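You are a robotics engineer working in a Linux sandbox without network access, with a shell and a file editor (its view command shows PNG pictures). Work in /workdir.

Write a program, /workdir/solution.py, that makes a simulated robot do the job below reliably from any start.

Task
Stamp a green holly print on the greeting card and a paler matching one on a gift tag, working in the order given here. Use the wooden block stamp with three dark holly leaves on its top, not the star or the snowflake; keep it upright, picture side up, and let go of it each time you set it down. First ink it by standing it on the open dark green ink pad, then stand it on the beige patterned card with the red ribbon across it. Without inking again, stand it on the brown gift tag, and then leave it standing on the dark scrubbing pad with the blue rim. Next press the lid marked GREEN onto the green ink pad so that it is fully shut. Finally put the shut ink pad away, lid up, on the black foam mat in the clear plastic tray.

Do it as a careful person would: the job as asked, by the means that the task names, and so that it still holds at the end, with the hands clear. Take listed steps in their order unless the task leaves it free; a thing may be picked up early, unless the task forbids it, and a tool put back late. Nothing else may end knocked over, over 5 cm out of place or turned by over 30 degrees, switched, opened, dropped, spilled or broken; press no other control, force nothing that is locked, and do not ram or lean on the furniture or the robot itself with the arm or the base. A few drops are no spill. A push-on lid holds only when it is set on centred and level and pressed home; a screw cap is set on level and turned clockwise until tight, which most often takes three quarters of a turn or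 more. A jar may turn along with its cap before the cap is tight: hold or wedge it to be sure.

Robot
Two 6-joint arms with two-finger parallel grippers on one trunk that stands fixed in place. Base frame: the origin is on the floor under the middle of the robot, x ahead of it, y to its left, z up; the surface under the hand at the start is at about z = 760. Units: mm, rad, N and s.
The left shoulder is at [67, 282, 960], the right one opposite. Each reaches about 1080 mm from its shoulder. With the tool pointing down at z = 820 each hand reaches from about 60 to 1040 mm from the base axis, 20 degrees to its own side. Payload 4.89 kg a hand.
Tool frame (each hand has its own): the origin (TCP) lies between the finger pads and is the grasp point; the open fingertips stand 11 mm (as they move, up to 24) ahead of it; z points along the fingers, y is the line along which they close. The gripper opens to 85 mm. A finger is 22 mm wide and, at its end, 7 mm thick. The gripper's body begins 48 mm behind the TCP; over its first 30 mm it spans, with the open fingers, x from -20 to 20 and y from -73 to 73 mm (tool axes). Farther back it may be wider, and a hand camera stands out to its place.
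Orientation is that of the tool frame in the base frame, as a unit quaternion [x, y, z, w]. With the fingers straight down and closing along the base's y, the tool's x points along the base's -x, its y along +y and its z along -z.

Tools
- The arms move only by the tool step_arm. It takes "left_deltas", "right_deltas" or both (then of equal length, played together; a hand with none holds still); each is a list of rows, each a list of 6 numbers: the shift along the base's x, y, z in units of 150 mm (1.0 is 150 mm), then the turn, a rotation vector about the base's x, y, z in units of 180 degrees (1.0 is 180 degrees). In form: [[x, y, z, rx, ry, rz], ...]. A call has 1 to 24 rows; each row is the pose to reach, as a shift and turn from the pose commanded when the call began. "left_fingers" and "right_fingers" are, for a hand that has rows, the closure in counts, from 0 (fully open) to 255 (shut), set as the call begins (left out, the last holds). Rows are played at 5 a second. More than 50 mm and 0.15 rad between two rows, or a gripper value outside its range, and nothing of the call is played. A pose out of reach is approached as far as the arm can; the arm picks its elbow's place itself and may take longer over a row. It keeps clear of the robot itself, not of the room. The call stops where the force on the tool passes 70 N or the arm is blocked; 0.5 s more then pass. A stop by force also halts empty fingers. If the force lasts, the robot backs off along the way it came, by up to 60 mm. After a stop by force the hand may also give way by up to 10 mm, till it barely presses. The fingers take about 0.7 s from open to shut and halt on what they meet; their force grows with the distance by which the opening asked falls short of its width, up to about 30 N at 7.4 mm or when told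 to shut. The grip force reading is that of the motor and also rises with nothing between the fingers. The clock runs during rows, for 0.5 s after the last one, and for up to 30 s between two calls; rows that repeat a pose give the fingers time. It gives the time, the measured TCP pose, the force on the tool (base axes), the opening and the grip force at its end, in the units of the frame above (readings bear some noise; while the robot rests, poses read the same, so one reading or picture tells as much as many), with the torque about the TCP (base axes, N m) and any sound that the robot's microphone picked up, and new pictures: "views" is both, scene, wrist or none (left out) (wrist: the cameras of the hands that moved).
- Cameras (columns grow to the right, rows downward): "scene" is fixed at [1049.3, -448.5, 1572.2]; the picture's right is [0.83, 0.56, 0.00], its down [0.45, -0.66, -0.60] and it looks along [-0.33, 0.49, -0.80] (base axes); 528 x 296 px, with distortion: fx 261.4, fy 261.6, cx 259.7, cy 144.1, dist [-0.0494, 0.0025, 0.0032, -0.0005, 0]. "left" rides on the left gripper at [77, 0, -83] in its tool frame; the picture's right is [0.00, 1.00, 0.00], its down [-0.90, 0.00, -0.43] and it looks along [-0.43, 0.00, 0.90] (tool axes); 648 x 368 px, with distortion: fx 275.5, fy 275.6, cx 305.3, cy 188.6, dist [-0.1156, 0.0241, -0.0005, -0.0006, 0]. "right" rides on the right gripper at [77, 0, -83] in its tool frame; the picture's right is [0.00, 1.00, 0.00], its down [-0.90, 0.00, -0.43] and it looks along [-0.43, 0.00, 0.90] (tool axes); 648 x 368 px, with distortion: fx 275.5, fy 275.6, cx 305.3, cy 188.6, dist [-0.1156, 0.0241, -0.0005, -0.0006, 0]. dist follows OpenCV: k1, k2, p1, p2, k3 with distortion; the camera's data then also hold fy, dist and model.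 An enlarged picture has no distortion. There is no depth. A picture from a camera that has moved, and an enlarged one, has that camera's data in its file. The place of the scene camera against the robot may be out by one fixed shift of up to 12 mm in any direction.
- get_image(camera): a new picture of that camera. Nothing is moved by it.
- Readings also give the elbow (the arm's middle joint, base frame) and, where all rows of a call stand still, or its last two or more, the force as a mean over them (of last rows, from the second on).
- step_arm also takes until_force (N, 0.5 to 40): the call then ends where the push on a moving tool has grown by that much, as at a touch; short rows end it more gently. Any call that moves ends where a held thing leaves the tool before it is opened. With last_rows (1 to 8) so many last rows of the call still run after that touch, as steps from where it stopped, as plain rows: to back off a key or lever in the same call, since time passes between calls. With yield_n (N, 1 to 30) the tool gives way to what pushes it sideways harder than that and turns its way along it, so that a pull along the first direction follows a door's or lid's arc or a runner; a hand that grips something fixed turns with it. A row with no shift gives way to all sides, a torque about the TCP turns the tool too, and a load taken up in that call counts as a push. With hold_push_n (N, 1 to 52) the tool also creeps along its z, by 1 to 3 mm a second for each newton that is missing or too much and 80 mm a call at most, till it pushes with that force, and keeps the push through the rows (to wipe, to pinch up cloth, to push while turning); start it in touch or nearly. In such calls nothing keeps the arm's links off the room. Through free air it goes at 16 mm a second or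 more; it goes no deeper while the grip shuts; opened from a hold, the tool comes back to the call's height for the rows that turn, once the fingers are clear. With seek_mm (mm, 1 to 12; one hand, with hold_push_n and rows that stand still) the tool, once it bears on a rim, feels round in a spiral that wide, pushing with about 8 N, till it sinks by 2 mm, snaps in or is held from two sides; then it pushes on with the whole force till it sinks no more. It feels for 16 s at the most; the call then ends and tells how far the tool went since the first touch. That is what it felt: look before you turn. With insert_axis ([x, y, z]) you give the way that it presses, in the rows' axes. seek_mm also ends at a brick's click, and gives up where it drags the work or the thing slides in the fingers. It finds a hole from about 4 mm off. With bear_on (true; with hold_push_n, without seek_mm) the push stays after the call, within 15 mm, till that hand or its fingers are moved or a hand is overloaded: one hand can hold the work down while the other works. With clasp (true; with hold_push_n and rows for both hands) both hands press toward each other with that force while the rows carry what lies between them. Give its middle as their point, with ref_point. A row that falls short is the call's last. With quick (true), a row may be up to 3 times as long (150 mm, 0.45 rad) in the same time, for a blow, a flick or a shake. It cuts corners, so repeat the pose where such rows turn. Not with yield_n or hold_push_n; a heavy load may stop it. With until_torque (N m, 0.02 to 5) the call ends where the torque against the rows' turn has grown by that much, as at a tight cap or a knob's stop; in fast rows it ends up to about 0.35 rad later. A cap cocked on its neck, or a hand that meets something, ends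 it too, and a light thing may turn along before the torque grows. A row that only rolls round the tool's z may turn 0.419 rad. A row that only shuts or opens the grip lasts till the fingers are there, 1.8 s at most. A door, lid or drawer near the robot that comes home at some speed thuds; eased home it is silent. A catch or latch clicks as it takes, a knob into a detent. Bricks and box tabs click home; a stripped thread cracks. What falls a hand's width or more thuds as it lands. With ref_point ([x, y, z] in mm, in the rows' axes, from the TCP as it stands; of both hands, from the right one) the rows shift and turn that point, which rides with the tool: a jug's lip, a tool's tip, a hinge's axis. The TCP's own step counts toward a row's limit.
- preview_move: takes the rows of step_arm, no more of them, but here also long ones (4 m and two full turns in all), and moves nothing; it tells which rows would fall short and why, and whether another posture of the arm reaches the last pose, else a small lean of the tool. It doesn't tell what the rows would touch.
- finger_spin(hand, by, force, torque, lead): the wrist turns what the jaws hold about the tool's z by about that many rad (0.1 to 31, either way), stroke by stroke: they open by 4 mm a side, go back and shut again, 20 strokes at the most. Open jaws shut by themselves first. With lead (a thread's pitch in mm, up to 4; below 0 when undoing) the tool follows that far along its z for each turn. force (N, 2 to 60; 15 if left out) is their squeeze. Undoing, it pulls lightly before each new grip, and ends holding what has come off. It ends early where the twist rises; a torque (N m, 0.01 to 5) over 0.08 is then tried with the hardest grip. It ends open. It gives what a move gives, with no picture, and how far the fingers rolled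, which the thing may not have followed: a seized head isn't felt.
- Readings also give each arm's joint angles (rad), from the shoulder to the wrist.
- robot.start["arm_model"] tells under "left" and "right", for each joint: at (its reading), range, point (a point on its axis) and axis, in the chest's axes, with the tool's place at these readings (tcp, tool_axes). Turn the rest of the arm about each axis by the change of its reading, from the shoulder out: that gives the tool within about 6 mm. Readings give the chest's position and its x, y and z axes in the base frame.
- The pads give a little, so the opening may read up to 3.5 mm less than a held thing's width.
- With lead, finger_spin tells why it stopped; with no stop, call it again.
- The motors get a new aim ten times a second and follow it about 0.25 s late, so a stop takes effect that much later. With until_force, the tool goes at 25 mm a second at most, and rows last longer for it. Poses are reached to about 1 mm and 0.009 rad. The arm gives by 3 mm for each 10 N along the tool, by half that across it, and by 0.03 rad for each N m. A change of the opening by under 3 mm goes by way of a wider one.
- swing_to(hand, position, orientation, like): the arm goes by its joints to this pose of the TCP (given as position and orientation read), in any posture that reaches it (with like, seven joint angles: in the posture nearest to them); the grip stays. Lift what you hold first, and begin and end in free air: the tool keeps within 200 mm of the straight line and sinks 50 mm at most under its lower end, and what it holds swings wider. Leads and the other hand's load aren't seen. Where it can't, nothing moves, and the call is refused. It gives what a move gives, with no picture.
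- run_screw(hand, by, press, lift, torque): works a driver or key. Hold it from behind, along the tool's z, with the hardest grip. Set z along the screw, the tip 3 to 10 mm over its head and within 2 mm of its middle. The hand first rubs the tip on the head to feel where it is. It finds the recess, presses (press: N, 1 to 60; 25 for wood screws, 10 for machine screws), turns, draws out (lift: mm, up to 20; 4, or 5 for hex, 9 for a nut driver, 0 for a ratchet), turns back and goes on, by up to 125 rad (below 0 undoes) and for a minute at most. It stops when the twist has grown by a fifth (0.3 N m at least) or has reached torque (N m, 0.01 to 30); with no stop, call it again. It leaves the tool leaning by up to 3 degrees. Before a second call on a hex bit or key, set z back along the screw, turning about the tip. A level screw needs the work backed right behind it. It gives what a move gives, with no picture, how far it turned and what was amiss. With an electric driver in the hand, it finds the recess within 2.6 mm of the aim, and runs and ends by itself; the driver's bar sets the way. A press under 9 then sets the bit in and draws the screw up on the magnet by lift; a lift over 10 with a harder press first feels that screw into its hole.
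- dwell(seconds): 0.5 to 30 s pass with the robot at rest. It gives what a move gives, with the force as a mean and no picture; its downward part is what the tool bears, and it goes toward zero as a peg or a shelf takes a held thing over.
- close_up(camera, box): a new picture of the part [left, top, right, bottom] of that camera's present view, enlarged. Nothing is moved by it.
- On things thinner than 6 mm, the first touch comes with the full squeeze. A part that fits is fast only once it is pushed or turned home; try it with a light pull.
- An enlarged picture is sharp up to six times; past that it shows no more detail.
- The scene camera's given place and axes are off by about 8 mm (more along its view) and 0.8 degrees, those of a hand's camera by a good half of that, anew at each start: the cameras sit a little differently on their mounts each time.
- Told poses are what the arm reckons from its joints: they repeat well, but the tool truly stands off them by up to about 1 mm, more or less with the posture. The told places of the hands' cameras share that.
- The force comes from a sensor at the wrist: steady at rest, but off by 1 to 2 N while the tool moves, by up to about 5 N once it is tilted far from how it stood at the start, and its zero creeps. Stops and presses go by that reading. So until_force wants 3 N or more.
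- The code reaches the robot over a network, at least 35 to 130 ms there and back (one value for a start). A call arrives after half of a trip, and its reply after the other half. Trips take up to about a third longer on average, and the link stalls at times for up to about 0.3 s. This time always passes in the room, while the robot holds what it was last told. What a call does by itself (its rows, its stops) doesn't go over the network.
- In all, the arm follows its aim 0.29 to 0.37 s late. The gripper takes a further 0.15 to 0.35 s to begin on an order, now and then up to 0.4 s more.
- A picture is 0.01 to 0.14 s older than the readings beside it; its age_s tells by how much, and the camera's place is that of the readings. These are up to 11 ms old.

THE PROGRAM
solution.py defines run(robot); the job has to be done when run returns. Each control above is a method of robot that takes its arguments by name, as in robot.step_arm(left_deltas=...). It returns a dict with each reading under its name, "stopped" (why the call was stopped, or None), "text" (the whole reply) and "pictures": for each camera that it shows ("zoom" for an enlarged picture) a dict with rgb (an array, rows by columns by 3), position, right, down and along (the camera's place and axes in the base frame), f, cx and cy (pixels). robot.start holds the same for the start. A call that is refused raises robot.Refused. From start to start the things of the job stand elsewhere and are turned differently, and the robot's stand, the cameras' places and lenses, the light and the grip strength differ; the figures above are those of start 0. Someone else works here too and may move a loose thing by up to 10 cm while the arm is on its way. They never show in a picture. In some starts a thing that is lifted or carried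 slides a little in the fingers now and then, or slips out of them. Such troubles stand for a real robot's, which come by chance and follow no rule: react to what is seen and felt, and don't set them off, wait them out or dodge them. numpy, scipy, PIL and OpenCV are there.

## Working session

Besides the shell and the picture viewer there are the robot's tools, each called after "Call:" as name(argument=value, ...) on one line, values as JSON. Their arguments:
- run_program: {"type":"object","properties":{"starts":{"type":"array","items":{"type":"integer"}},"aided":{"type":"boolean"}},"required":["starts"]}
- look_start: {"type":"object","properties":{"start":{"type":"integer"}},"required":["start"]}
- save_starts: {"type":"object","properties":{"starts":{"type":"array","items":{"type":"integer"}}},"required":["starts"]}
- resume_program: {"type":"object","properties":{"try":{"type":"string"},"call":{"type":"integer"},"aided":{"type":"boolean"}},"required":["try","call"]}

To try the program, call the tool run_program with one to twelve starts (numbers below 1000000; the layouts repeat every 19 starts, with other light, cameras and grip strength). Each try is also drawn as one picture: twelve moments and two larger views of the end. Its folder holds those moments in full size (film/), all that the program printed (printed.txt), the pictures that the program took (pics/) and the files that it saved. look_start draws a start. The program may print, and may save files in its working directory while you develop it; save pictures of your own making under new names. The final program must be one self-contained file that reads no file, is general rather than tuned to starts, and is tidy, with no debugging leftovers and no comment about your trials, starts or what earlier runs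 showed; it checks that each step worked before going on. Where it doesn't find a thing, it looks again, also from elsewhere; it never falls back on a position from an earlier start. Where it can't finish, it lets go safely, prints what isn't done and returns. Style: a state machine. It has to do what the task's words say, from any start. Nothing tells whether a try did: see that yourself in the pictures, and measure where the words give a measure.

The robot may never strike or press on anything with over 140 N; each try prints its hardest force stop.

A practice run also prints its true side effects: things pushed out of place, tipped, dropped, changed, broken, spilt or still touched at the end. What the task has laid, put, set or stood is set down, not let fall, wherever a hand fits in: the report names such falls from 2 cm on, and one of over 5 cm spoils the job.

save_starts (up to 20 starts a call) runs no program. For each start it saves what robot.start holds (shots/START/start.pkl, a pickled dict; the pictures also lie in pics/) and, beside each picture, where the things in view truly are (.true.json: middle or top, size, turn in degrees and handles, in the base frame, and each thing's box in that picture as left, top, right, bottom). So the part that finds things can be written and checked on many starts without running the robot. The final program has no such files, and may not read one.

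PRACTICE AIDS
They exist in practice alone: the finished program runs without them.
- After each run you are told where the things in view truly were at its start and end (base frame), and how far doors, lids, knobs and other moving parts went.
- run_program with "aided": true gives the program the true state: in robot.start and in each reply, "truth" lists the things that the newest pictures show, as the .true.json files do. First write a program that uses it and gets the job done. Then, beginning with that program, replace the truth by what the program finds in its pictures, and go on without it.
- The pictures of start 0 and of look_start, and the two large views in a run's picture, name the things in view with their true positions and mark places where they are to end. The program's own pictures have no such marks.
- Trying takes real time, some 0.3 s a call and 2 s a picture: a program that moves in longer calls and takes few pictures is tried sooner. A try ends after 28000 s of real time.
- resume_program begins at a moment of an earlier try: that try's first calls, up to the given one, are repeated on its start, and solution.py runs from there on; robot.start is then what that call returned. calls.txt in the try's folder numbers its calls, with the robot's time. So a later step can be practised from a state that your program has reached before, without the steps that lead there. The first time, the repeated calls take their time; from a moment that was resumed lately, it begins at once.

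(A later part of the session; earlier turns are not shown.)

```bash
cd /workdir; ls; wc -l dev/main.py dev/dbg.py; sed -n 1,420p dev/main.py
```

```text
__pycache__
dev
pics
runs
shots
solution.py
start0
view
 1296 dev/main.py
   52 dev/dbg.py
 1348 total
"""Stamps a holly print on a card and a gift tag, then shuts the ink pad and puts it away.

The job is a list of chores, each of which takes one thing to one place.  A state machine runs
every chore through pick, carry, set down and check, and recovers when one of these fails.
Things are found with the hand cameras, by their colours first and then by their edges.
Lengths are in mm, angles in degrees and poses are 4 x 4 matrices in the base frame.
"""
import itertools
from collections import Counter, namedtuple

import cv2
import numpy as np
from scipy.ndimage import gaussian_filter1d
from scipy.optimize import least_squares
from scipy.spatial.transform import Rotation

TABLE = 760.0
CARRY_FOOT = TABLE + 38      # a carried thing's underside passes just over the things on the table
TRAVEL_Z = TABLE + 115       # an empty hand's TCP passes over everything in the working area
SHOULDERS = {"left": np.array([67.0, 400.0]), "right": np.array([67.0, -400.0])}
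HOVER = 6                    # a thing is looked at once more this far over its place
TOUCH = 3.5                  # the push, in N, by which a touch is felt
STIFFNESS = 2.6              # the most that the push grows, in N, for each mm that the arm is sent deeper
LIGHTLY, FIRMLY = 2, 85      # by how much the fingers are sent closer than the width of what they grip
TRIES_PER_CHORE = 8


# ---------------------------------------------------------------- geometry

def frame(position, rotation):
    pose = np.eye(4)
    pose[:3, :3], pose[:3, 3] = rotation, position
    return pose


def twist(change):
    """The pose for a shift and a rotation vector."""
    return frame(change[:3], Rotation.from_rotvec(change[3:], degrees=True).as_matrix())


def difference(start, goal):
    """The shift and the rotation vector, in base axes, that lead from one pose to another."""
    turn = Rotation.from_matrix(goal[:3, :3] @ start[:3, :3].T).as_rotvec(degrees=True)
    return np.r_[goal[:3, 3] - start[:3, 3], turn]


def changed(pose, change):
    """A pose after a shift and a turn about its own origin, both in base axes."""
    return frame(pose[:3, 3] + change[:3], twist(change)[:3, :3] @ pose[:3, :3])


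def raised(pose, by):
    return level(0, 0, by, 0) @ pose


def level(x, y, z, yaw):
    """The pose of something that stands level."""
    return twist((x, y, z, 0, 0, yaw))


def tool_pose(x, y, z, yaw, lean=0):
    """Fingers down and the camera behind them; a lean points the fingers ahead."""
    return level(x, y, z, yaw) @ twist((0, 0, 0, 0, 180 - lean, 0))


def yaw_of(pose):
    """The turn about the vertical, read from the y axis so that it also suits a leaning tool."""
    return np.degrees(np.arctan2(-pose[0, 1], pose[1, 1]))


def tilt_of(pose):
    return np.degrees(np.arccos(min(abs(pose[2, 2]), 1)))


def wrap(degrees, period=360):
    return (degrees + period / 2) % period - period / 2


def apply(pose, points):
    return np.asarray(points, float) @ pose[:3, :3].T + pose[:3, 3]


def inverse(pose):
    return np.linalg.inv(pose)


def box(xs, ys, zs=(0,)):
    """All points with these coordinates."""
    return np.array(list(itertools.product(xs, ys, zs)), float)


def block(half_x, half_y, zs=(0,)):
    return box((-half_x, half_x), (-half_y, half_y), zs)


def patch(x_from, x_to, y_from, y_to):
    """Points spread over a rectangle."""
    return box(*(np.linspace(a, b, int((b - a) / 4) + 2) for a, b in ((x_from, x_to), (y_from, y_to))))


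def ring(half_x, half_y):
    """Points along the edge of a rectangle."""
    points = patch(-half_x, half_x, -half_y, half_y)
    return points[(abs(points[:, :2]) >= (half_x, half_y)).any(axis=1)]


def grid(half_x, half_y, step):
    """Points of the plane z = 0, with x along the columns and y along the rows."""
    xs, ys = (np.arange(-round(half / step), round(half / step) + 1) * step for half in (half_x, half_y))
    return np.dstack([*np.meshgrid(xs, ys), np.zeros((len(ys), len(xs)))])


def seen_from(eye, points):
    """Where points appear on the plane z = 0 to an eye."""
    return (eye + (points - eye) * (eye[2] / (eye[2] - points[:, 2:])))[:, :2]


def within(pose, half, points):
    """Whether points lie over the rectangle of this half size about a level pose."""
    return (abs(apply(inverse(pose), points)[..., :2]) <= half).all(axis=-1)


def fingertip(opening):
    """How far the fingertips stand ahead of the TCP."""
    return np.interp(opening, [20, 40, 56.5, 68.5, 76.4, 85.3], [23.6, 22.1, 19.4, 16.6, 14.0, 10.6])


def finger_solids(opening):
    """Convex solids in the tool frame that enclose the fingers."""
    gap, tip = opening / 2, fingertip(opening)
    pad = np.vstack([box((-13, 13), (gap - 1, gap + 10), (tip + 2,)),
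                     box((-13, 13), (gap - 1, gap + 18), (tip - 8, tip - 42))])
    link = np.vstack([box((-17, 17), (gap - 1, gap + 22), (tip - 38,)),
                      box((-20, 20), (gap - 12, 76), (-44, -58))])
    return [solid * (1, side, 1) for solid in (pad, link) for side in (1, -1)]


# ---------------------------------------------------------------- what the things look like

# Colours are log brightness, log red/green and log blue/green, each less that of the table.
Colour = namedtuple("Colour", "middle tolerance")
TABLETOP = Colour((-0.05, 0.0, 0.0), (0.6, 0.075, 0.16))
CREAM = Colour((0.5, 0.02, 0.0), (0.48, 0.12, 0.18))
LEAF = Colour((-0.7, 0.04, 0.07), (1.0, 0.3, 0.4))
FELT = Colour((-0.55, -0.26, 0.07), (0.65, 0.11, 0.2))
BAND = Colour((-0.25, -0.31, 0.03), (0.95, 0.18, 0.33))
WHITE = Colour((0.65, -0.1, 0.26), (0.6, 0.12, 0.16))
BLACK = Colour((-0.55, -0.12, 0.26), (0.85, 0.2, 0.35))
RIBBON = Colour((0.03, 0.53, 0.03), (0.7, 0.3, 0.25))
BEIGE = Colour((0.4, -0.06, -0.03), (0.6, 0.11, 0.2))
KRAFT = Colour((0.17, 0.15, -0.1), (0.55, 0.08, 0.16))
FOAM = Colour((-0.6, -0.07, 0.25), (0.55, 0.15, 0.25))
BLUE = Colour((-0.1, -0.33, 0.39), (0.8, 0.22, 0.25))

# A model's origin is the middle of the thing's top.  An area is a colour, +1 where it must show or
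# -1 where it must not, and points.  An edge is a convex part and the colour step met on leaving it.
Model = namedtuple("Model", "name half height period step areas edges")


def stamp_model():
    def on_leaves(points):
        return [apply(level(0, 0, 0, angle), points) for angle in (-90, 27.5, 152)]

    face = grid(16, 16, 2).reshape(-1, 3)
    ribs = np.vstack(on_leaves(box(np.arange(1, 15), (0,))))
    bare = face[np.linalg.norm(face[:, None] - ribs, axis=2).min(axis=1) > 5.5]
    blade = np.vstack([box((4.2, 16.4), (-0.5, 0.5)), box((6.3, 13.3), (-2.5, 2.5)), box((9.7,), (-3.2, 3.2))])
    return Model("holly stamp", (20, 20), 24, 360, 1.25,
                 [(CREAM, 1, bare), (LEAF, 1, np.vstack(on_leaves(box(np.arange(6, 13), (-1.4, 1.4)))))],
                 [(block(20, 20), (-2, 0, 0))] + [(leaf, (1, 0, 0)) for leaf in on_leaves(blade)])


def lid_model(name, height):
    dot = np.array([(6.2 * np.cos(a) - 31.3, 6.2 * np.sin(a), 0) for a in np.radians(np.arange(0, 360, 30))])
    white = np.vstack([patch(-17, 39, -25, -3), patch(-17, 39, 14, 25)])
    band = np.vstack([patch(-39, -24, 10, 25), patch(-39, -24, -25, -10)])
    return Model(name, (48, 34), height, 360, 2.0,
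                 [(WHITE, 1, white), (BAND, 1, band), (BLACK, 1, ring(45.3, 31.2))],
                 [(box((-20.4, 42.2), (-28.2, 28.2)), (-1, 0, 0)), (dot, (-1, 0, 0)),
                  (block(47.8, 33.8, (0, 1 - height)), (1.5, 0, 0))])


STAMP = stamp_model()
LID = lid_model("green lid", 12)
SHUT_PAD = lid_model("shut ink pad", 19.3)
STOWED_PAD = SHUT_PAD._replace(edges=SHUT_PAD.edges[:2])    # its black outline does not show on the mat
PAD = Model("ink pad", (48, 34), 15.5, 180, 2.0,
            [(FELT, 1, patch(-36, 36, -22, 22)), (FELT, -1, ring(45, 31))],
            [(block(39.7, 25.7, (0, -2.5)), (0, 5, 0)),
             (np.vstack([block(47.5, 33.4, (-9, -14.5)), block(39, 25)]), (1.5, 0, 0))])
CARD = Model("card", (59, 60), 1, 360, 2.5,
             [(BEIGE, 1, np.vstack([patch(-54, 54, -55, -11), patch(-54, 54, 16, 55)])),
              (RIBBON, 1, patch(-55, 55, -3, 8))],
             [(block(58.4, 60), (0, 0, 4)), (box((-58.4, 58.4), (-6.5, 11.5)), (0, -2, 1))])
TAG = Model("gift tag", (25, 45), 0.4, 360, 2.0,
            [(KRAFT, 1, patch(-21, 21, -41, 33)), (KRAFT, -1, ring(30, 50))],
            [(np.vstack([box((-25.1, 25.1), (-45.1, 33.5)), box((-13.5, 13.5), (45.1,))]), (0, -8, 0))])
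SCRUBBER = Model("scrubbing pad", (68, 44), 15, 180, 2.0,
                 [(FOAM, 1, patch(-56, 56, -32, 32)), (BLUE, 1, ring(63.5, 39.5))],
                 [(block(60.8, 36.8), (0.5, -3, 0)), (block(67.3, 43.3, (-4, -14)), (0, 2, -1))])
MAT = Model("foam mat", (64, 48), 16, 180, 2.5,
            [(FOAM, 1, patch(-60, 60, -44, 44)), (FOAM, -1, ring(77, 61)), (BLUE, -1, ring(64, 42))],
            [(block(64, 48, (0, -11)), (1.5, 1, -1))])


def evidence(colours, colour):
    """From +1 for that very colour to -1 for a clearly different one."""
    distance = (((colours - np.float32(colour.middle)) / np.float32(colour.tolerance)) ** 2).sum(axis=-1)
    return 2 / (1 + distance ** 2) - 1


def solid(model, pose, margin=0):
    return apply(pose, block(*np.add(model.half, margin), (margin, -model.height - margin)))


# ---------------------------------------------------------------- pictures

# "support" is the share of the thing's edges that were found, "shown" the share of it that is in clear view.
Sighting = namedtuple("Sighting", "pose quality support shown view")
ANY_POSE = np.diag([10, 10, 3, 4, 4, 10])
ANY_HEIGHT, SAME_HEIGHT = ANY_POSE[[0, 1, 2, 5]], ANY_POSE[[0, 1, 5]]


class View:
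    """A picture of a hand camera, with the geometry that maps it to the base frame."""

    def __init__(self, picture, mount, table_colour):
        logs = np.log(picture["rgb"].astype(np.float32) + 8)
        tint = cv2.GaussianBlur(logs[..., ::2] - logs[..., 1:2], (0, 0), 0.8)
        self.colours = np.dstack([logs.mean(axis=2), tint]) - np.float32(table_colour)
        axes = np.column_stack([picture["right"], picture["down"], picture["along"]])
        self.told = frame(picture["position"], Rotation.from_matrix(axes).as_matrix())
        self.camera = self.told @ twist(mount)
        self.focal = np.array([picture["f"], picture.get("fy", picture["f"])])
        self.middle = np.array([picture["cx"], picture["cy"]]) - 0.5
        self.distortion = picture.get("dist", np.zeros(5))
        self.clear = np.ones(logs.shape[:2], np.uint8)

    def hide(self, solids):
        """Marks what lies behind these convex solids as not in view."""
        for corners in solids:
            cv2.fillConvexPoly(self.clear, cv2.convexHull(self.project(corners).astype(np.int32)), 0)
        return self

    def project(self, points):
        """Pixels of points in the base frame."""
        local = (points - self.camera[:3, 3]) @ self.camera[:3, :3]
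        depth = np.maximum(local[..., 2], 1.0)
        x, y = local[..., 0] / depth, local[..., 1] / depth
        k1, k2, p1, p2 = self.distortion[:4]
        r2 = x * x + y * y
        gain = 1 + k1 * r2 + k2 * r2 * r2
        bent = np.stack([x * gain + 2 * p1 * x * y + p2 * (r2 + 2 * x * x),
                         y * gain + 2 * p2 * x * y + p1 * (r2 + 2 * y * y)], axis=-1)
        return np.clip(bent * self.focal + self.middle, -9000, 9000)

    def sample(self, points):
        """Colours at a two-dimensional array of points, and which of them are in clear view."""
        pixels = self.project(points).astype(np.float32)
        colours = cv2.remap(self.colours, pixels, None, cv2.INTER_LINEAR, borderMode=cv2.BORDER_REPLICATE)
        return colours, cv2.remap(self.clear, pixels, None, cv2.INTER_NEAREST) > 0

    def at_height(self, pose, height):
        """A pose slid along the line of sight to this height."""
        eye = self.camera[:3, 3]
        return frame(eye + (pose[:3, 3] - eye) * (eye[2] - height) / (eye[2] - pose[2, 3]), pose[:3, :3])

    def agreement(self, model, pose):
        """For each area of the model: the mean evidence, with shade and glare allowed for, and the share in view."""
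        results, cast = [], None
        for colour, sign, points in model.areas:
            colours, seen = self.sample(apply(pose, points)[None])
            if cast is None:
                found = np.median(colours[seen], axis=0) if seen.any() else colour.middle
                cast = np.clip(np.subtract(colour.middle, found), (0, -0.08, -0.15), (1.1, 0.08, 0.15))
            results.append([(sign * evidence(colours + cast, colour) * seen).mean(), seen.mean()])
        return np.transpose(results)

    def candidates(self, model, centre, radius):
        """The level poses about a centre at which the colours suit the model best."""
        points = grid(*[radius + max(model.half) * 1.5] * 2, model.step) + centre
        colours, seen = self.sample(points)
        seen &= np.linalg.norm(points - self.camera[:3, 3], axis=2) < 2.6 * (self.camera[2, 3] - centre[2])
        maps = [sign * evidence(colours, colour) * seen for colour, sign, _ in model.areas]
        allowed = np.linalg.norm(points - centre, axis=2) <= radius
        peaks = []
        for yaw in range(0, model.period, 9):
            total = 0
            for image, (_, _, spots) in zip(maps, model.areas):
                cells = np.round(apply(level(0, 0, 0, yaw), spots)[:, :2] / model.step).astype(int)
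                size = abs(cells).max()
                kernel = np.zeros((2 * size + 1, 2 * size + 1), np.float32)
                np.add.at(kernel, (cells[:, 1] + size, cells[:, 0] + size), 1 / len(cells))
                total = total + cv2.filter2D(image, -1, kernel, borderType=cv2.BORDER_CONSTANT)
            total = np.where(allowed, total / len(maps), -1)
            best = np.unravel_index(total.argmax(), total.shape)
            peaks.append((total[best], points[best], yaw))
        chosen = []
        for score, point, yaw in sorted(peaks, key=lambda peak: -peak[0]):
            if score > 0.12 and all(np.linalg.norm(point - other) > 15 or abs(wrap(yaw - turned, model.period)) > 20
                                    for other, turned in chosen):
                chosen.append((point, yaw))
        return [level(*point, yaw) for point, yaw in chosen[:6]]

    def edges(self, model, pose, reach):
        """Seeks the fitting colour step across each of the model's edges, in the plane of its top."""
        eye = apply(inverse(pose), self.camera[:3, 3])
        anchors, normals, steps = [], [], []
        for corners, step in model.edges:
            outline = seen_from(eye, corners)
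            hull = cv2.convexHull(outline.astype(np.float32), returnPoints=False)[:, 0]
            for first, second in zip(hull, np.roll(hull, -1)):
                along = outline[second] - outline[first]
                length = np.linalg.norm(along)
                count = min(round(length * 14 / max(model.half)), 40)
                for share in (np.arange(count) + 1) / (count + 1):
                    anchors.append(corners[first] + share * (corners[second] - corners[first]))
                    normals.append((along[1] / length, -along[0] / length))
                    steps.append(step)
        anchors, normals = np.array(anchors), np.array(normals)
        blur = max(0.25, 0.8 * np.linalg.norm(eye) / self.focal[0])
        offsets = np.arange(-reach - 2 * blur, reach + 2 * blur, blur / 2)
        spots = seen_from(eye, anchors)[:, None] + normals[:, None] * offsets[:, None]
        profile, seen = 0, True
        for aside in (-0.8, 0, 0.8):
            line = spots + aside * normals[:, None, ::-1] * (1, -1)
            colours, clear = self.sample(apply(pose, np.pad(line, ((0, 0), (0, 0), (0, 1)))))
            profile, seen = profile + np.einsum("nkc,nc->nk", colours, steps) / 3, seen & clear.all(axis=1)
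        slope = np.maximum(gaussian_filter1d(profile, 2, axis=1, order=1, mode="nearest"), 0)
        peak = (slope * np.exp(-(offsets / (1.5 * reach)) ** 2)).argmax(axis=1)
        near = slope * (abs(np.arange(len(offsets)) - peak[:, None]) <= 4)
        found = (near ** 2 @ offsets) / ((near ** 2).sum(axis=1) + 1e-12)
        targets = seen_from(eye, anchors) + normals * found[:, None]
        return eye, anchors[seen], normals[seen], targets[seen], near.sum(axis=1)[seen], blur

    def fit(self, model, pose, motions=ANY_HEIGHT, reaches=(2.2, 1.6, 1.0, 0.7)):
        """Draws a pose onto the edges in the picture, by the motions (in its own axes) that it may make."""
        for reach in np.multiply(reaches, model.step):
            eye, anchors, normals, targets, strength, blur = self.edges(model, pose, reach)
            if len(anchors) < 20:
                return Sighting(pose, 0, 0, 0, self)
            gaps = np.array([((seen_from(eye, apply(twist(0.01 * motion), anchors)) - targets) * normals).sum(axis=1)
                             for motion in (np.zeros(6), *motions)])
            slopes, amounts, left = 100 * (gaps[1:] - gaps[0]), 0, gaps[0]
            for scale in reach / np.arange(1, 5):
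                weighted = slopes * np.clip(strength / 0.5, 0, 1) ** 2 / (1 + (left / scale) ** 2)
                amounts = -np.linalg.solve(weighted @ slopes.T + np.eye(len(motions)), weighted @ gaps[0])
                left = gaps[0] + amounts @ slopes
            pose = pose @ twist(amounts @ motions)
        on_edge = (strength > 0.2) & (abs(left) < 0.5 * model.step + 0.3 * blur)
        support = np.min(on_edge @ normals ** 2 / ((normals ** 2).sum(axis=0) + 1))
        match, shown = self.agreement(model, pose)
        return Sighting(pose, (np.min((match + 0.02) / (shown + 0.04)) + support) / 2, support, shown.min(), self)

    def detect(self, model, centre, radius, guesses=(), shown=0.6, may_lean=False):
        """The best sighting of a thing about a centre, or None."""
        poses = [level(*guess[:3, 3], yaw_of(guess)) for guess in guesses] + self.candidates(model, centre, radius)
        best = best_of(seen for seen in (self.fit(model, pose) for pose in poses) if seen.shown >= shown)
        if best and may_lean and best.quality > 0.1:
            leaning = self.fit(model, self.fit(model, best.pose, ANY_POSE).pose, ANY_POSE)
            DBG('   lean?', model.name, best.quality, leaning.quality, tilt_of(leaning.pose), lvl=3)
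            if tilt_of(leaning.pose) > 140 / model.half[0] and leaning.quality > best.quality - 0.03:
                best = leaning
        return best if best and best.quality > 0.52 else None

    def print_strength(self, pose):
        """By how much the leaves of a print at about this pose are darker than the paper round them."""
        shifts = box(np.arange(-5, 5.1), np.arange(-5, 5.1))[:, None]
        shades = []
        for _, _, points in STAMP.areas:
            colours, seen = self.sample(apply(pose, points) + shifts)
            shades.append(np.ma.median(np.ma.masked_array(colours[..., 0], ~seen), axis=1))
        return (shades[0] - shades[1]).filled(np.inf).max()

    def clutter(self, points, free=(TABLETOP,)):
        """From 0 where the surface has one of the free colours to 1 where it has not; 0.3 out of view."""
        colours, seen = self.sample(points)
        colours = cv2.blur(colours, (3, 3))
        return np.where(seen, np.max([evidence(colours, colour) for colour in free], axis=0) < 0, 0.3)


class Face:
    """The pattern on a held thing's top, by which its slides between the finger pads are followed."""

    def __init__(self, view, model, tool, hold):
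        self.points = grid(model.half[0] - 4, model.half[1] - 4, max(model.half) / 32).reshape(-1, 3)
        self.tool = inverse(view.told) @ tool
        self.pattern = self.read(self.detail(view), (tool @ hold)[None])[0]

    @staticmethod
    def detail(view):
        """Takes light and shade out of a view."""
        view.colours = cv2.GaussianBlur(view.colours, (0, 0), 1) - cv2.GaussianBlur(view.colours, (0, 0), 3)
        return view

    def read(self, view, poses, chosen=slice(None)):
        colours, seen = view.sample(self.points[chosen] @ poses[:, :3, :3].transpose(0, 2, 1) + poses[:, None, :3, 3])
        values = colours[..., :2] * (1, 2) * seen[..., None]
        return values / (np.linalg.norm(values, axis=(1, 2), keepdims=True) + 1e-9)

    def track(self, view, hold):
        """How the thing now sits in the tool frame, and how well the pattern matches there."""
        view, tool, pivot = self.detail(view), view.told @ self.tool, level(0, 0, 12, 0)

        def holds(slides):
            return np.array([pivot @ twist((x, 0, z, 0, pitch, 0)) @ inverse(pivot) @ hold for x, z, pitch in slides])

        def refine(slide):
            for _ in range(10):
                values = self.read(view, tool @ holds(slide + 0.2 * np.eye(4, 3, -1))).reshape(4, -1)
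                slopes, left = (values[1:] - values[0]) / 0.2, self.pattern.ravel() - values[0]
                slide = slide + np.clip(np.linalg.solve(slopes @ slopes.T + 1e-5 * np.eye(3), slopes @ left), -3, 3)
            return values[0] @ self.pattern.ravel(), slide

        likeness, slide = refine(np.zeros(3))
        if likeness < 0.75:
            slides = box(np.arange(-20, 21, 1.5), np.arange(-6, 21, 2), np.arange(-40, 41, 4))
            some = np.argsort(-np.linalg.norm(self.pattern, axis=1))[:600:3]
            scores = np.einsum("nkc,kc->n", self.read(view, tool @ holds(slides), some), self.pattern[some])
            far = max(map(refine, slides[np.argsort(-scores)[:6]]), key=lambda result: result[0])
```

```bash
cd /workdir; sed -n 420,860p dev/main.py
```

```text
            far = max(map(refine, slides[np.argsort(-scores)[:6]]), key=lambda result: result[0])
            likeness, slide = far if far[0] > likeness + 0.12 else (likeness, slide)
        return holds([slide])[0], likeness


def best_of(sightings):
    return max(sightings, key=lambda seen: seen.quality + 0.2 * seen.shown, default=None)


def calibrate(groups):
    """The camera's offset on its mount, and the things' poses, with which all sightings agree best."""
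    bundles = []
    for model, sightings in groups:
        best = best_of(sightings)
        guess = best.view.at_height(best.pose, TABLE + model.height)
        bundle = []
        for seen in sightings:
            turned = yaw_of(seen.pose) - yaw_of(guess)
            apart = np.linalg.norm(seen.view.at_height(seen.pose, guess[2, 3])[:3, 3] - guess[:3, 3])
            if apart < 30 and abs(wrap(turned, 180)) < 6:
                pose = inverse(seen.view.camera) @ seen.pose @ level(0, 0, 0, wrap(turned, 180) - turned)
                noise = 0.3 + 0.6 * np.linalg.norm(pose[:3, 3]) / seen.view.focal[0]
                bundle.append((seen.view.told, apply(pose, block(*model.half)), noise))
        bundles.append((block(*model.half)[:, :2], guess, bundle))

    def poses(values):
        return [guess @ level(x, y, 0, yaw) for (_, guess, _), (x, y, yaw) in zip(bundles, values[6:].reshape(-1, 3))]

    def misfit(values):
        gaps = [values[:6] / (4, 4, 7, 0.4, 0.4, 0.4)]
        for (corners, _, bundle), pose in zip(bundles, poses(values)):
            for told, rays, noise in bundle:
                camera = inverse(pose) @ told @ twist(values[:6])
                gaps.append((seen_from(camera[:3, 3], apply(camera, rays)) - corners).ravel() / noise)
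        return np.concatenate(gaps)

    values = least_squares(misfit, np.zeros(6 + 3 * len(bundles)), loss="soft_l1").x
    values = least_squares(misfit, values, loss="cauchy", f_scale=2).x
    return values[:6], poses(values)


# ---------------------------------------------------------------- the hands

class Setback(Exception):
    """A step has not worked.  Its chore may be tried again, after the chores that have to come first."""

    def __init__(self, text, first=()):
        super().__init__(text)
        self.first = first


class Hand:
    """One arm with its gripper and camera, and what it holds."""

    def __init__(self, robot, side):
        self.robot, self.side = robot, side
        self.heard = set()      # the sounds of a lid that have come since this was last cleared
        self.read(robot.start)
        self.aim = self.pose
        self.mount, self.table_colour = np.zeros(6), np.zeros(3)
        self.load = None        # the model of the held thing
        self.hold = None        # its pose in the tool frame
        self.lost_at = None     # about where it slipped out
        self.face = None        # how its top looked when it was gripped

    def read(self, reply):
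        turn = Rotation.from_quat(reply[f"{self.side}_orientation"]).as_matrix()
        self.pose = frame(reply[f"{self.side}_position"], turn)
        self.opening = reply[f"{self.side}_width"]
        self.push = reply[f"{self.side}_wrist_force"][2]
        self.heard |= {sound for sound in ("snap", "pop") if sound in reply.get("text", "")}

    def rows(self, poses):
        return {f"{self.side}_deltas": [(difference(self.aim, pose) / np.repeat((150, 180), 3)).tolist()
                                        for pose in poses]}

    def move(self, *goals, step=45, rest=0, **options):
        """Goes through the goals in straight lines.  Gives the last reply; a stop ends the move."""
        begun, path = self.pose, [self.aim]
        for goal in goals:
            start = path[-1]
            change = difference(start, goal)
            count = int(max(np.linalg.norm(change[:3]) / step, np.linalg.norm(change[3:]) / 8)) + 1
            path += [changed(start, change * (k + 1) / count) for k in range(count)]
        path = path[1:] + path[-1:] * rest
        for first in range(0, len(path), 24):
            part = path[first:first + 24]
            reply = self.robot.step_arm(**self.rows(part), **options)
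            self.read(reply)
            if reply["stopped"] or "out of reach" in reply["text"]:
                on_line = "on the row" in str(reply["stopped"])
                self.aim = raised(part[-1], self.pose[2, 3] - part[-1][2, 3]) if on_line else self.pose
                break
            self.aim = part[-1]
        if self.load and self.opening < 2 * self.load.half[1] - 8:
            name, self.load = self.load.name, None
            back = difference(self.pose, begun)
            self.lost_at = changed(self.pose, back * min(0.5, 100 / (1 + np.linalg.norm(back[:3]))))
            raise Setback(f"the {name} slipped out of the fingers")
        return reply

    def go(self, *goals, **options):
        """A move through free air, which has to arrive."""
        self.move(*goals, **options)
        if np.linalg.norm(self.aim[:3, 3] - goals[-1][:3, 3]) > 6:
            raise Setback(f"the {self.side} hand did not get where it was sent")

    def travel(self, goal):
        """Goes to a pose over the top of things, or at the present height with a load."""
        goals = [goal]
        if not self.load and np.linalg.norm(goal[:2, 3] - self.aim[:2, 3]) > 25:
            goals = [self.lifted(self.aim), self.lifted(goal), goal]
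        self.go(*goals, step=25 if self.load else 45, rest=2)

    def lifted(self, pose):
        """A pose at the travelling height or above, drawn in as far as the arm's reach needs."""
        if pose[2, 3] >= TRAVEL_Z:
            return pose
        return self.drawn_in(raised(pose, TRAVEL_Z - pose[2, 3]))

    def drawn_in(self, pose):
        for _ in range(16):
            if self.reaches(pose):
                break
            pose = self.outward(pose, -20)
        return pose

    def outward(self, pose, by):
        """A pose shifted away from the shoulder."""
        angle = np.radians(self.bearing(pose))
        return level(by * np.cos(angle), by * np.sin(angle), 0, 0) @ pose

    def ahead(self, by):
        """The aim shifted level, away from the camera."""
        return level(*by * level(0, 0, 0, yaw_of(self.aim))[:3, 0], 0) @ self.aim

    def bearing(self, pose):
        x, y = pose[:2, 3] - SHOULDERS[self.side]
        return np.degrees(np.arctan2(y, x))

    def reaches(self, pose, margin=5):
        reply = self.robot.preview_move(**self.rows([self.outward(pose, margin)]))
        return "every row is in reach" in reply["text"]

    def trim(self, goal):
        """Takes out what the arm stands off a pose."""
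        for _ in range(3):
            error = difference(self.pose, goal)
            if abs(error).max() < 0.4:
                break
            self.move(changed(self.aim, error), step=5, rest=1)

    def settle(self):
        """Takes the pose at rest as the one that is commanded, which a stop may have changed."""
        self.read(self.robot.dwell(seconds=0.5))
        self.aim = self.pose

    def straddle(self, model, over, grip):
        """Lowers the open fingers round a thing; if they touch, it leaves room for them to stretch as they shut."""
        free = self.push
        if self.move(over, grip, step=3, until_force=4.5, rest=1)["stopped"] or self.push > free + 2:
            self.ease_off(fingertip(2 * model.half[1]) - fingertip(self.opening) + 0.3)

    def grip(self, opening):
        if abs(opening - self.opening) > 2:
            fingers = {f"{self.side}_fingers": round((85 - opening) * 3)}
            self.read(self.robot.step_arm(**self.rows([self.aim]), **fingers))

    def press(self, force, gap=0):
        """Goes down by a gap and on till the push has grown to about a force, then eases off."""
        if not self.move(raised(self.aim, -gap - 3 - force / 1.1), step=1, until_force=force)["stopped"]:
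            self.ease_off()

    def bear(self, force, gap=0):
        """Presses more exactly: adds to the push by steps that are each measured at rest, then eases off."""
        free, missing = self.push, force
        for _ in range(6):
            self.move(raised(self.aim, -gap - missing / STIFFNESS), step=3, rest=1)
            gap, missing = 0, force - (self.push - free)
            if missing < 0.8:
                break
        DBG('  bear', force - missing)
        self.ease_off()

    def ease_off(self, gap=0):
        """Takes the push away, and rises by a gap."""
        self.move(raised(self.aim, self.pose[2, 3] - self.aim[2, 3] + gap))

    def look(self, about=None, hide=True):
        """A new picture; enlarged about some points, given with the view in which they were seen."""
        if about is None:
            picture = self.robot.get_image(camera=self.side)["pictures"][self.side]
        else:
            view, points = about
            size = np.array(view.clear.shape[::-1])
            pixels = view.project(points)
            span = np.clip(max(np.ptp(pixels, axis=0) / size), 0.2, 1) * size
            corner = np.clip((pixels.min(axis=0) + pixels.max(axis=0) - span) / 2, 0, size - span)
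            window = [int(value) for value in (*corner, *(corner + span))]
            picture = self.robot.close_up(camera=self.side, box=window)["pictures"]["zoom"]
        view = View(picture, self.mount, self.table_colour)
        DBG_LOOK(self, picture)
        if hide:
            view.hide(apply(self.pose, part) for part in finger_solids(self.opening))
            view.hide([solid(self.load, self.pose @ self.hold, 2)] if self.load else [])
        return view

    def take_hold(self, model, pose):
        """Takes a thing that stands at a pose, learns how it sits in the fingers and lifts it clear."""
        self.squeeze(model, LIGHTLY)
        pose = self.centred(pose)
        wide = self.look(hide=False)
        seen = self.look((wide, solid(model, pose, 4)), hide=False).fit(model, pose, SAME_HEIGHT)
        DBG('  hold', model.name, 'q', seen.quality, 'vs centred', difference(inverse(self.pose) @ pose, inverse(self.pose) @ seen.pose)[[0, 1, 5]], TRUTH(model.name, seen.pose))
        self.load, self.hold = model, inverse(self.pose) @ (seen.pose if seen.quality > 0.55 else pose)
        self.face = Face(wide, model, self.pose, self.hold)
        self.lift_clear()

    def regrip(self):
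        """Lets go of the held thing where it stands, takes it again and lifts it clear."""
        self.grip(GRIPS[self.load.name].opening)
        self.squeeze(self.load, LIGHTLY)
        self.lift_clear()

    def lift_clear(self):
        """A hard grip on a thing that stands would drag the paper under it, so that comes after the lift."""
        self.move(raised(self.aim, HOVER), rest=1)
        self.squeeze(self.load, FIRMLY)

    def squeeze(self, model, by):
        """Shuts the fingers to so much less than a thing's width, and feels whether they have it."""
        width = 2 * model.half[1]
        self.grip(max(width - by, 0))
        if abs(self.opening - width + 1) > 3.5:
            self.load = None
            raise Setback(f"the fingers did not close on the {model.name}")

    def centred(self, pose):
        """A thing's pose once the fingers have squared it up and drawn it to their middle."""
        hold = inverse(self.pose) @ pose
        across = max(np.vstack([hold[:3, :2].T, -hold[:3, :2].T]), key=lambda axis: axis[1])
        return self.pose @ changed(hold, np.r_[0, -hold[1, 3], 0, np.degrees(np.cross(across, (0, 1, 0)))])

    def follow_slide(self):
        """Updates how the held thing sits in the fingers; tells whether it has slid."""
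        hold, likeness = self.face.track(self.look(hide=False), self.hold)
        slide = difference(self.hold, hold)
        DBG('  slide', slide[[0, 2, 4]], 'like', likeness, TRUTH(self.load.name, self.pose @ hold @ level(0, 0, -self.load.height / 2, 0), True))
        if likeness < 0.5 or abs(slide).max() < 1:
            return False
        self.hold = hold
        return True


# ---------------------------------------------------------------- the job

# A chore takes a thing to a spot on a target (None: bare table) and presses it down with a force.
# "square" is the angle to whose multiples it is turned against the target (None: any turn will do),
# and "leeway" is how far from the target's middle it may end.
Chore = namedtuple("Chore", "text thing target spot square force leeway")
INK = Chore("ink the stamp", STAMP, PAD, (0, 0), None, 11, (22, 9))
PRINT_CARD = Chore("stamp the card", STAMP, CARD, (3, -26), None, 9.5, (40, 41))
PRINT_TAG = Chore("stamp the gift tag", STAMP, TAG, (0, 0), 90, 12.5, (9, 26))
SCRUB = Chore("stand the stamp on the scrubbing pad", STAMP, SCRUBBER, (0, 0), 90, TOUCH, (40, 18))
SHUT = Chore("press the lid onto the ink pad", LID, PAD, (0, 0), 180, 17, (3, 3))
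HAND_OVER = Chore("bring the shut ink pad within reach of both hands", SHUT_PAD, None, (0, 0), None, TOUCH, (25, 25))
PUT_AWAY = Chore("put the ink pad on the foam mat", SHUT_PAD, MAT, (0, 0), 180, TOUCH, (15, 12))

# These two are done only if the lid cannot be put on as things lie.
LAY_LID = Chore("lay the lid on a free piece of table", LID, None, (0, 0), None, TOUCH, (25, 25))
FETCH_PAD = Chore("bring the ink pad to a free piece of table", PAD, None, (0, 0), None, TOUCH, (25, 25))

DABS = 3                     # each time that the stamp is stood on the felt, it takes up more ink
FAINTEST_PRINT = 0.05        # the least step in log brightness that counts as a print

# Where the lid is tried if it keeps coming down on the rim: ahead and to the left, as the hand sees it.
LID_OFFSETS = [(0.6, 0), (2, 0), (-0.9, 0), (0.6, 1.4), (0.6, -1.4), (3.2, 0), (0.6, 0)]

PAST_LID = 40                # from this much farther on, the camera sees the pad under the held lid
SHARED, SHARED_HALF = level(540, 60, TABLE, 0), (180, 200)      # the part of the table that both hands reach

# For each thing that is picked up: how far over its foot the fingertips are sent (below 0: till they feel
# the table), the highest at which they still hold it, the opening to pass it, and where along it they may grip.
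# The shut pad is held by its lid alone, since a squeeze across the joint can spring it open.
Grip = namedtuple("Grip", "height highest opening shifts")
GRIPS = {STAMP.name: Grip(6, 16, 53, (0,)), SHUT_PAD.name: Grip(8, 14, 75, (0, 38, -38)),
         PAD.name: Grip(-6, 3, 77, (0, 38, -38)), LID.name: Grip(-6, 5.5, 77, (0, 38, -38))}
LOOKOUTS = {"left": [(520, 200, 1020, 0, -5), (600, 20, 990, -25, 0), (760, 130, 960, -70, 0),
                     (720, 170, 1020, 0, 5), (760, 200, 960, 65, 0)],
            "right": [(560, -20, 1000, 20, 0), (700, -160, 1000, 0, 5), (720, -200, 960, 60, 0),
                      (720, -160, 960, -50, 0)]}
PARKED = {"left": (480, 400, 1050, 0), "right": (480, -400, 1050, 0)}


def grip_pose(model, lean, shift, height):
    """The tool's pose, in a thing's frame, for gripping it across its width at a height over its foot."""
    sine, cosine = np.sin(np.radians(lean)), np.cos(np.radians(lean))
    over_foot = height + fingertip(2 * model.half[1]) * cosine + 11 * sine
    return tool_pose(shift - 12 * sine, 0, over_foot - model.height, 0, lean)


def finger_spots(model, pose, yaw, shift):
    """Where the two fingers come down beside a thing."""
    return apply(level(*pose[:2, 3], 0, yaw), box((shift,), (-model.half[1] - 8, model.half[1] + 8)))


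def detour(start, end, obstacle, berth):
    """The poses by which a straight way from start to end is bent round an obstacle."""
    way = end[:2, 3] - start[:2, 3]
    share = (obstacle - start[:2, 3]) @ way / (way @ way + 1e-9)
    nearest = changed(start, difference(start, end) * share)
    aside = nearest[:2, 3] - obstacle
    gap = np.linalg.norm(aside) + 1e-9
    if not 0 < share < 1 or gap > berth:
        return [end]
    return [level(*aside * (1.15 * berth / gap - 1), 0, 0) @ nearest, end]


class Job:
    """The state machine: each state is a method that returns the next one."""

    def __init__(self, robot):
        self.robot = robot
        self.hands = {side: Hand(robot, side) for side in ("left", "right")}
        self.hand = self.hands["left"]      # only the right hand reaches the tray; it takes over at the end
        self.chores = [INK, PRINT_CARD, PRINT_TAG, SCRUB, SHUT, HAND_OVER, PUT_AWAY]
        self.known = {}         # where each thing was last seen, by name
        self.models = {}
        self.views = {}         # the last picture in which each thing was seen from above
        self.surveyed = set()   # the hands that have looked over the table
        self.dropped = set()    # the things that may not stand level
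        self.bumps = []         # the spots at which a finger may have met something
        self.setbacks = Counter()
        self.place = None       # the piece of table chosen for a chore without a target
        self.place_yaw = 0      # the turn of the hand that is planned for setting down
        self.goal = None        # where the thing of the present chore is to stand
        self.unsure = False     # whether the held thing was picked up from a slant
        self.rim_touches = 0
        self.unchecked = None   # the chore whose print still lies under the stamp
        self.faults = []

    @property
    def chore(self):
        return self.chores[0]

    def run(self):
        state = self.begin
        while state:
            try:
                DBG(state.__name__, self.chores and self.chore.text, lvl=2)
                state = state()
            except (Setback, self.robot.Refused) as setback:
                print(f"Setback: {setback}")
                state = self.after(setback, state)
        for fault in self.faults + [chore.text for chore in self.chores]:
            print(f"Not done: {fault}")

    def after(self, setback, state):
        """The state that follows a setback."""
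        if state in (self.give_up, self.finish):
            return self.finish if state == self.give_up else None
        self.setbacks[self.chore.text] += 1
        if self.setbacks[self.chore.text] >= TRIES_PER_CHORE:
            return self.give_up
        self.chores[:0] = getattr(setback, "first", ())
        return self.recover

    # ------------------------------------------------------------ finding things

    def remember(self, model, pose):
        self.known[model.name], self.models[model.name] = pose, model

    def others(self, model):
        return [(self.models[name], pose) for name, pose in self.known.items() if name != model.name]

    def look(self, model, about=None):
        """A picture in which the stamp, if it stands on the thing that is sought, is left out."""
        view = self.hand.look(about)
        stamp = self.known.get(STAMP.name)
        if model is not STAMP and stamp is not None and self.hand.load is not STAMP:
            view.hide([solid(STAMP, stamp, 1)])
        return view

    def still_there(self, model):
        """Tells whether a thing stands about where it was, even if it is partly hidden, and pins it down."""
        last = self.known[model.name]
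        motions = ANY_POSE if tilt_of(last) > 1 else SAME_HEIGHT
        wide = self.look(model)
        close = self.look(model, (wide, solid(model, last, 12)))
        seen = best_of([close.fit(model, last, motions, reaches=(0.7, 0.7)), close.fit(model, last, motions),
                        close.fit(model, wide.fit(model, last, motions).pose, motions)])
        DBG('  still', model.name, difference(last, seen.pose)[[0, 1, 5]], 'q', seen.quality, 'shown', seen.shown, 'tilt', tilt_of(seen.pose), TRUTH(model.name, seen.pose))
        if (seen.quality < 0.35 and seen.support < 0.8) or abs(difference(last, seen.pose)).max() > 7:
            return False
        self.remember(model, seen.pose)
        return True

    def spot(self, model, everywhere=False):
        """Looks for a thing from where the hand is, pins it down in a close-up and tells whether it did."""
        wide, may_lean = self.look(model), model.name in self.dropped
        shown = 0.45 if self.hand.load else 0.6
        if everywhere:
            seen = wide.detect(model, np.r_[self.hand.pose[:2, 3], TABLE + model.height], 340, (), shown, may_lean)
        else:
            last = self.known[model.name]
            seen = wide.detect(model, last[:3, 3], 135, [last], shown, may_lean)
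        if seen is not None:
            close = self.look(model, (wide, solid(model, seen.pose, 12)))
            seen = close.detect(model, seen.pose[:3, 3], 5, [seen.pose], shown - 0.1, may_lean)
        if seen is None:
            DBG('  not seen', model.name)
            return False
        pose = seen.pose
        if tilt_of(pose) < 1:
            pose = close.at_height(pose, self.support(model, pose) + model.height)
        DBG('  spot', model.name, pose[:3, 3], yaw_of(pose), 'q', seen.quality, 'shown', seen.shown, 'dz', seen.pose[2, 3] - pose[2, 3], 'tilt', tilt_of(pose), TRUTH(model.name, pose))
        self.remember(model, pose)
        self.views[model.name] = wide
        return True

    def support(self, model, pose):
        """The height of what a thing that is seen at this pose stands on."""
        if model.name not in GRIPS:
            return TABLE
        foot = pose[2, 3] - model.height
        tops = [other[2, 3] for kind, other in self.others(model) if within(other, kind.half, pose[:3, 3])]
        return next((top for top in [*sorted(tops, reverse=True), TABLE] if abs(top - foot) < 4.5), max(foot, TABLE))

    def overlook(self, pose, height, turn=0, aside=0):
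        """Puts the camera where it has a good view of a place; a held thing stays upright."""
        hand = self.hand
        lean, beyond = (tilt_of(hand.aim), 70) if hand.load else (0, 15)
        view = tool_pose(*pose[:2, 3], height, hand.bearing(pose) + turn, lean) @ level(-beyond, aside, 0, 0)
        hand.travel(hand.drawn_in(view))

    def find(self, model):
        """Finds a thing: over its last place, then from either side, then from all over the table."""
        if model.name in self.known:
            for height, aside in ((TRAVEL_Z + 10, 0), (TRAVEL_Z + 80, 150), (TRAVEL_Z + 80, -150)):
                self.overlook(self.known[model.name], height, aside=aside)
                if self.spot(model):
```

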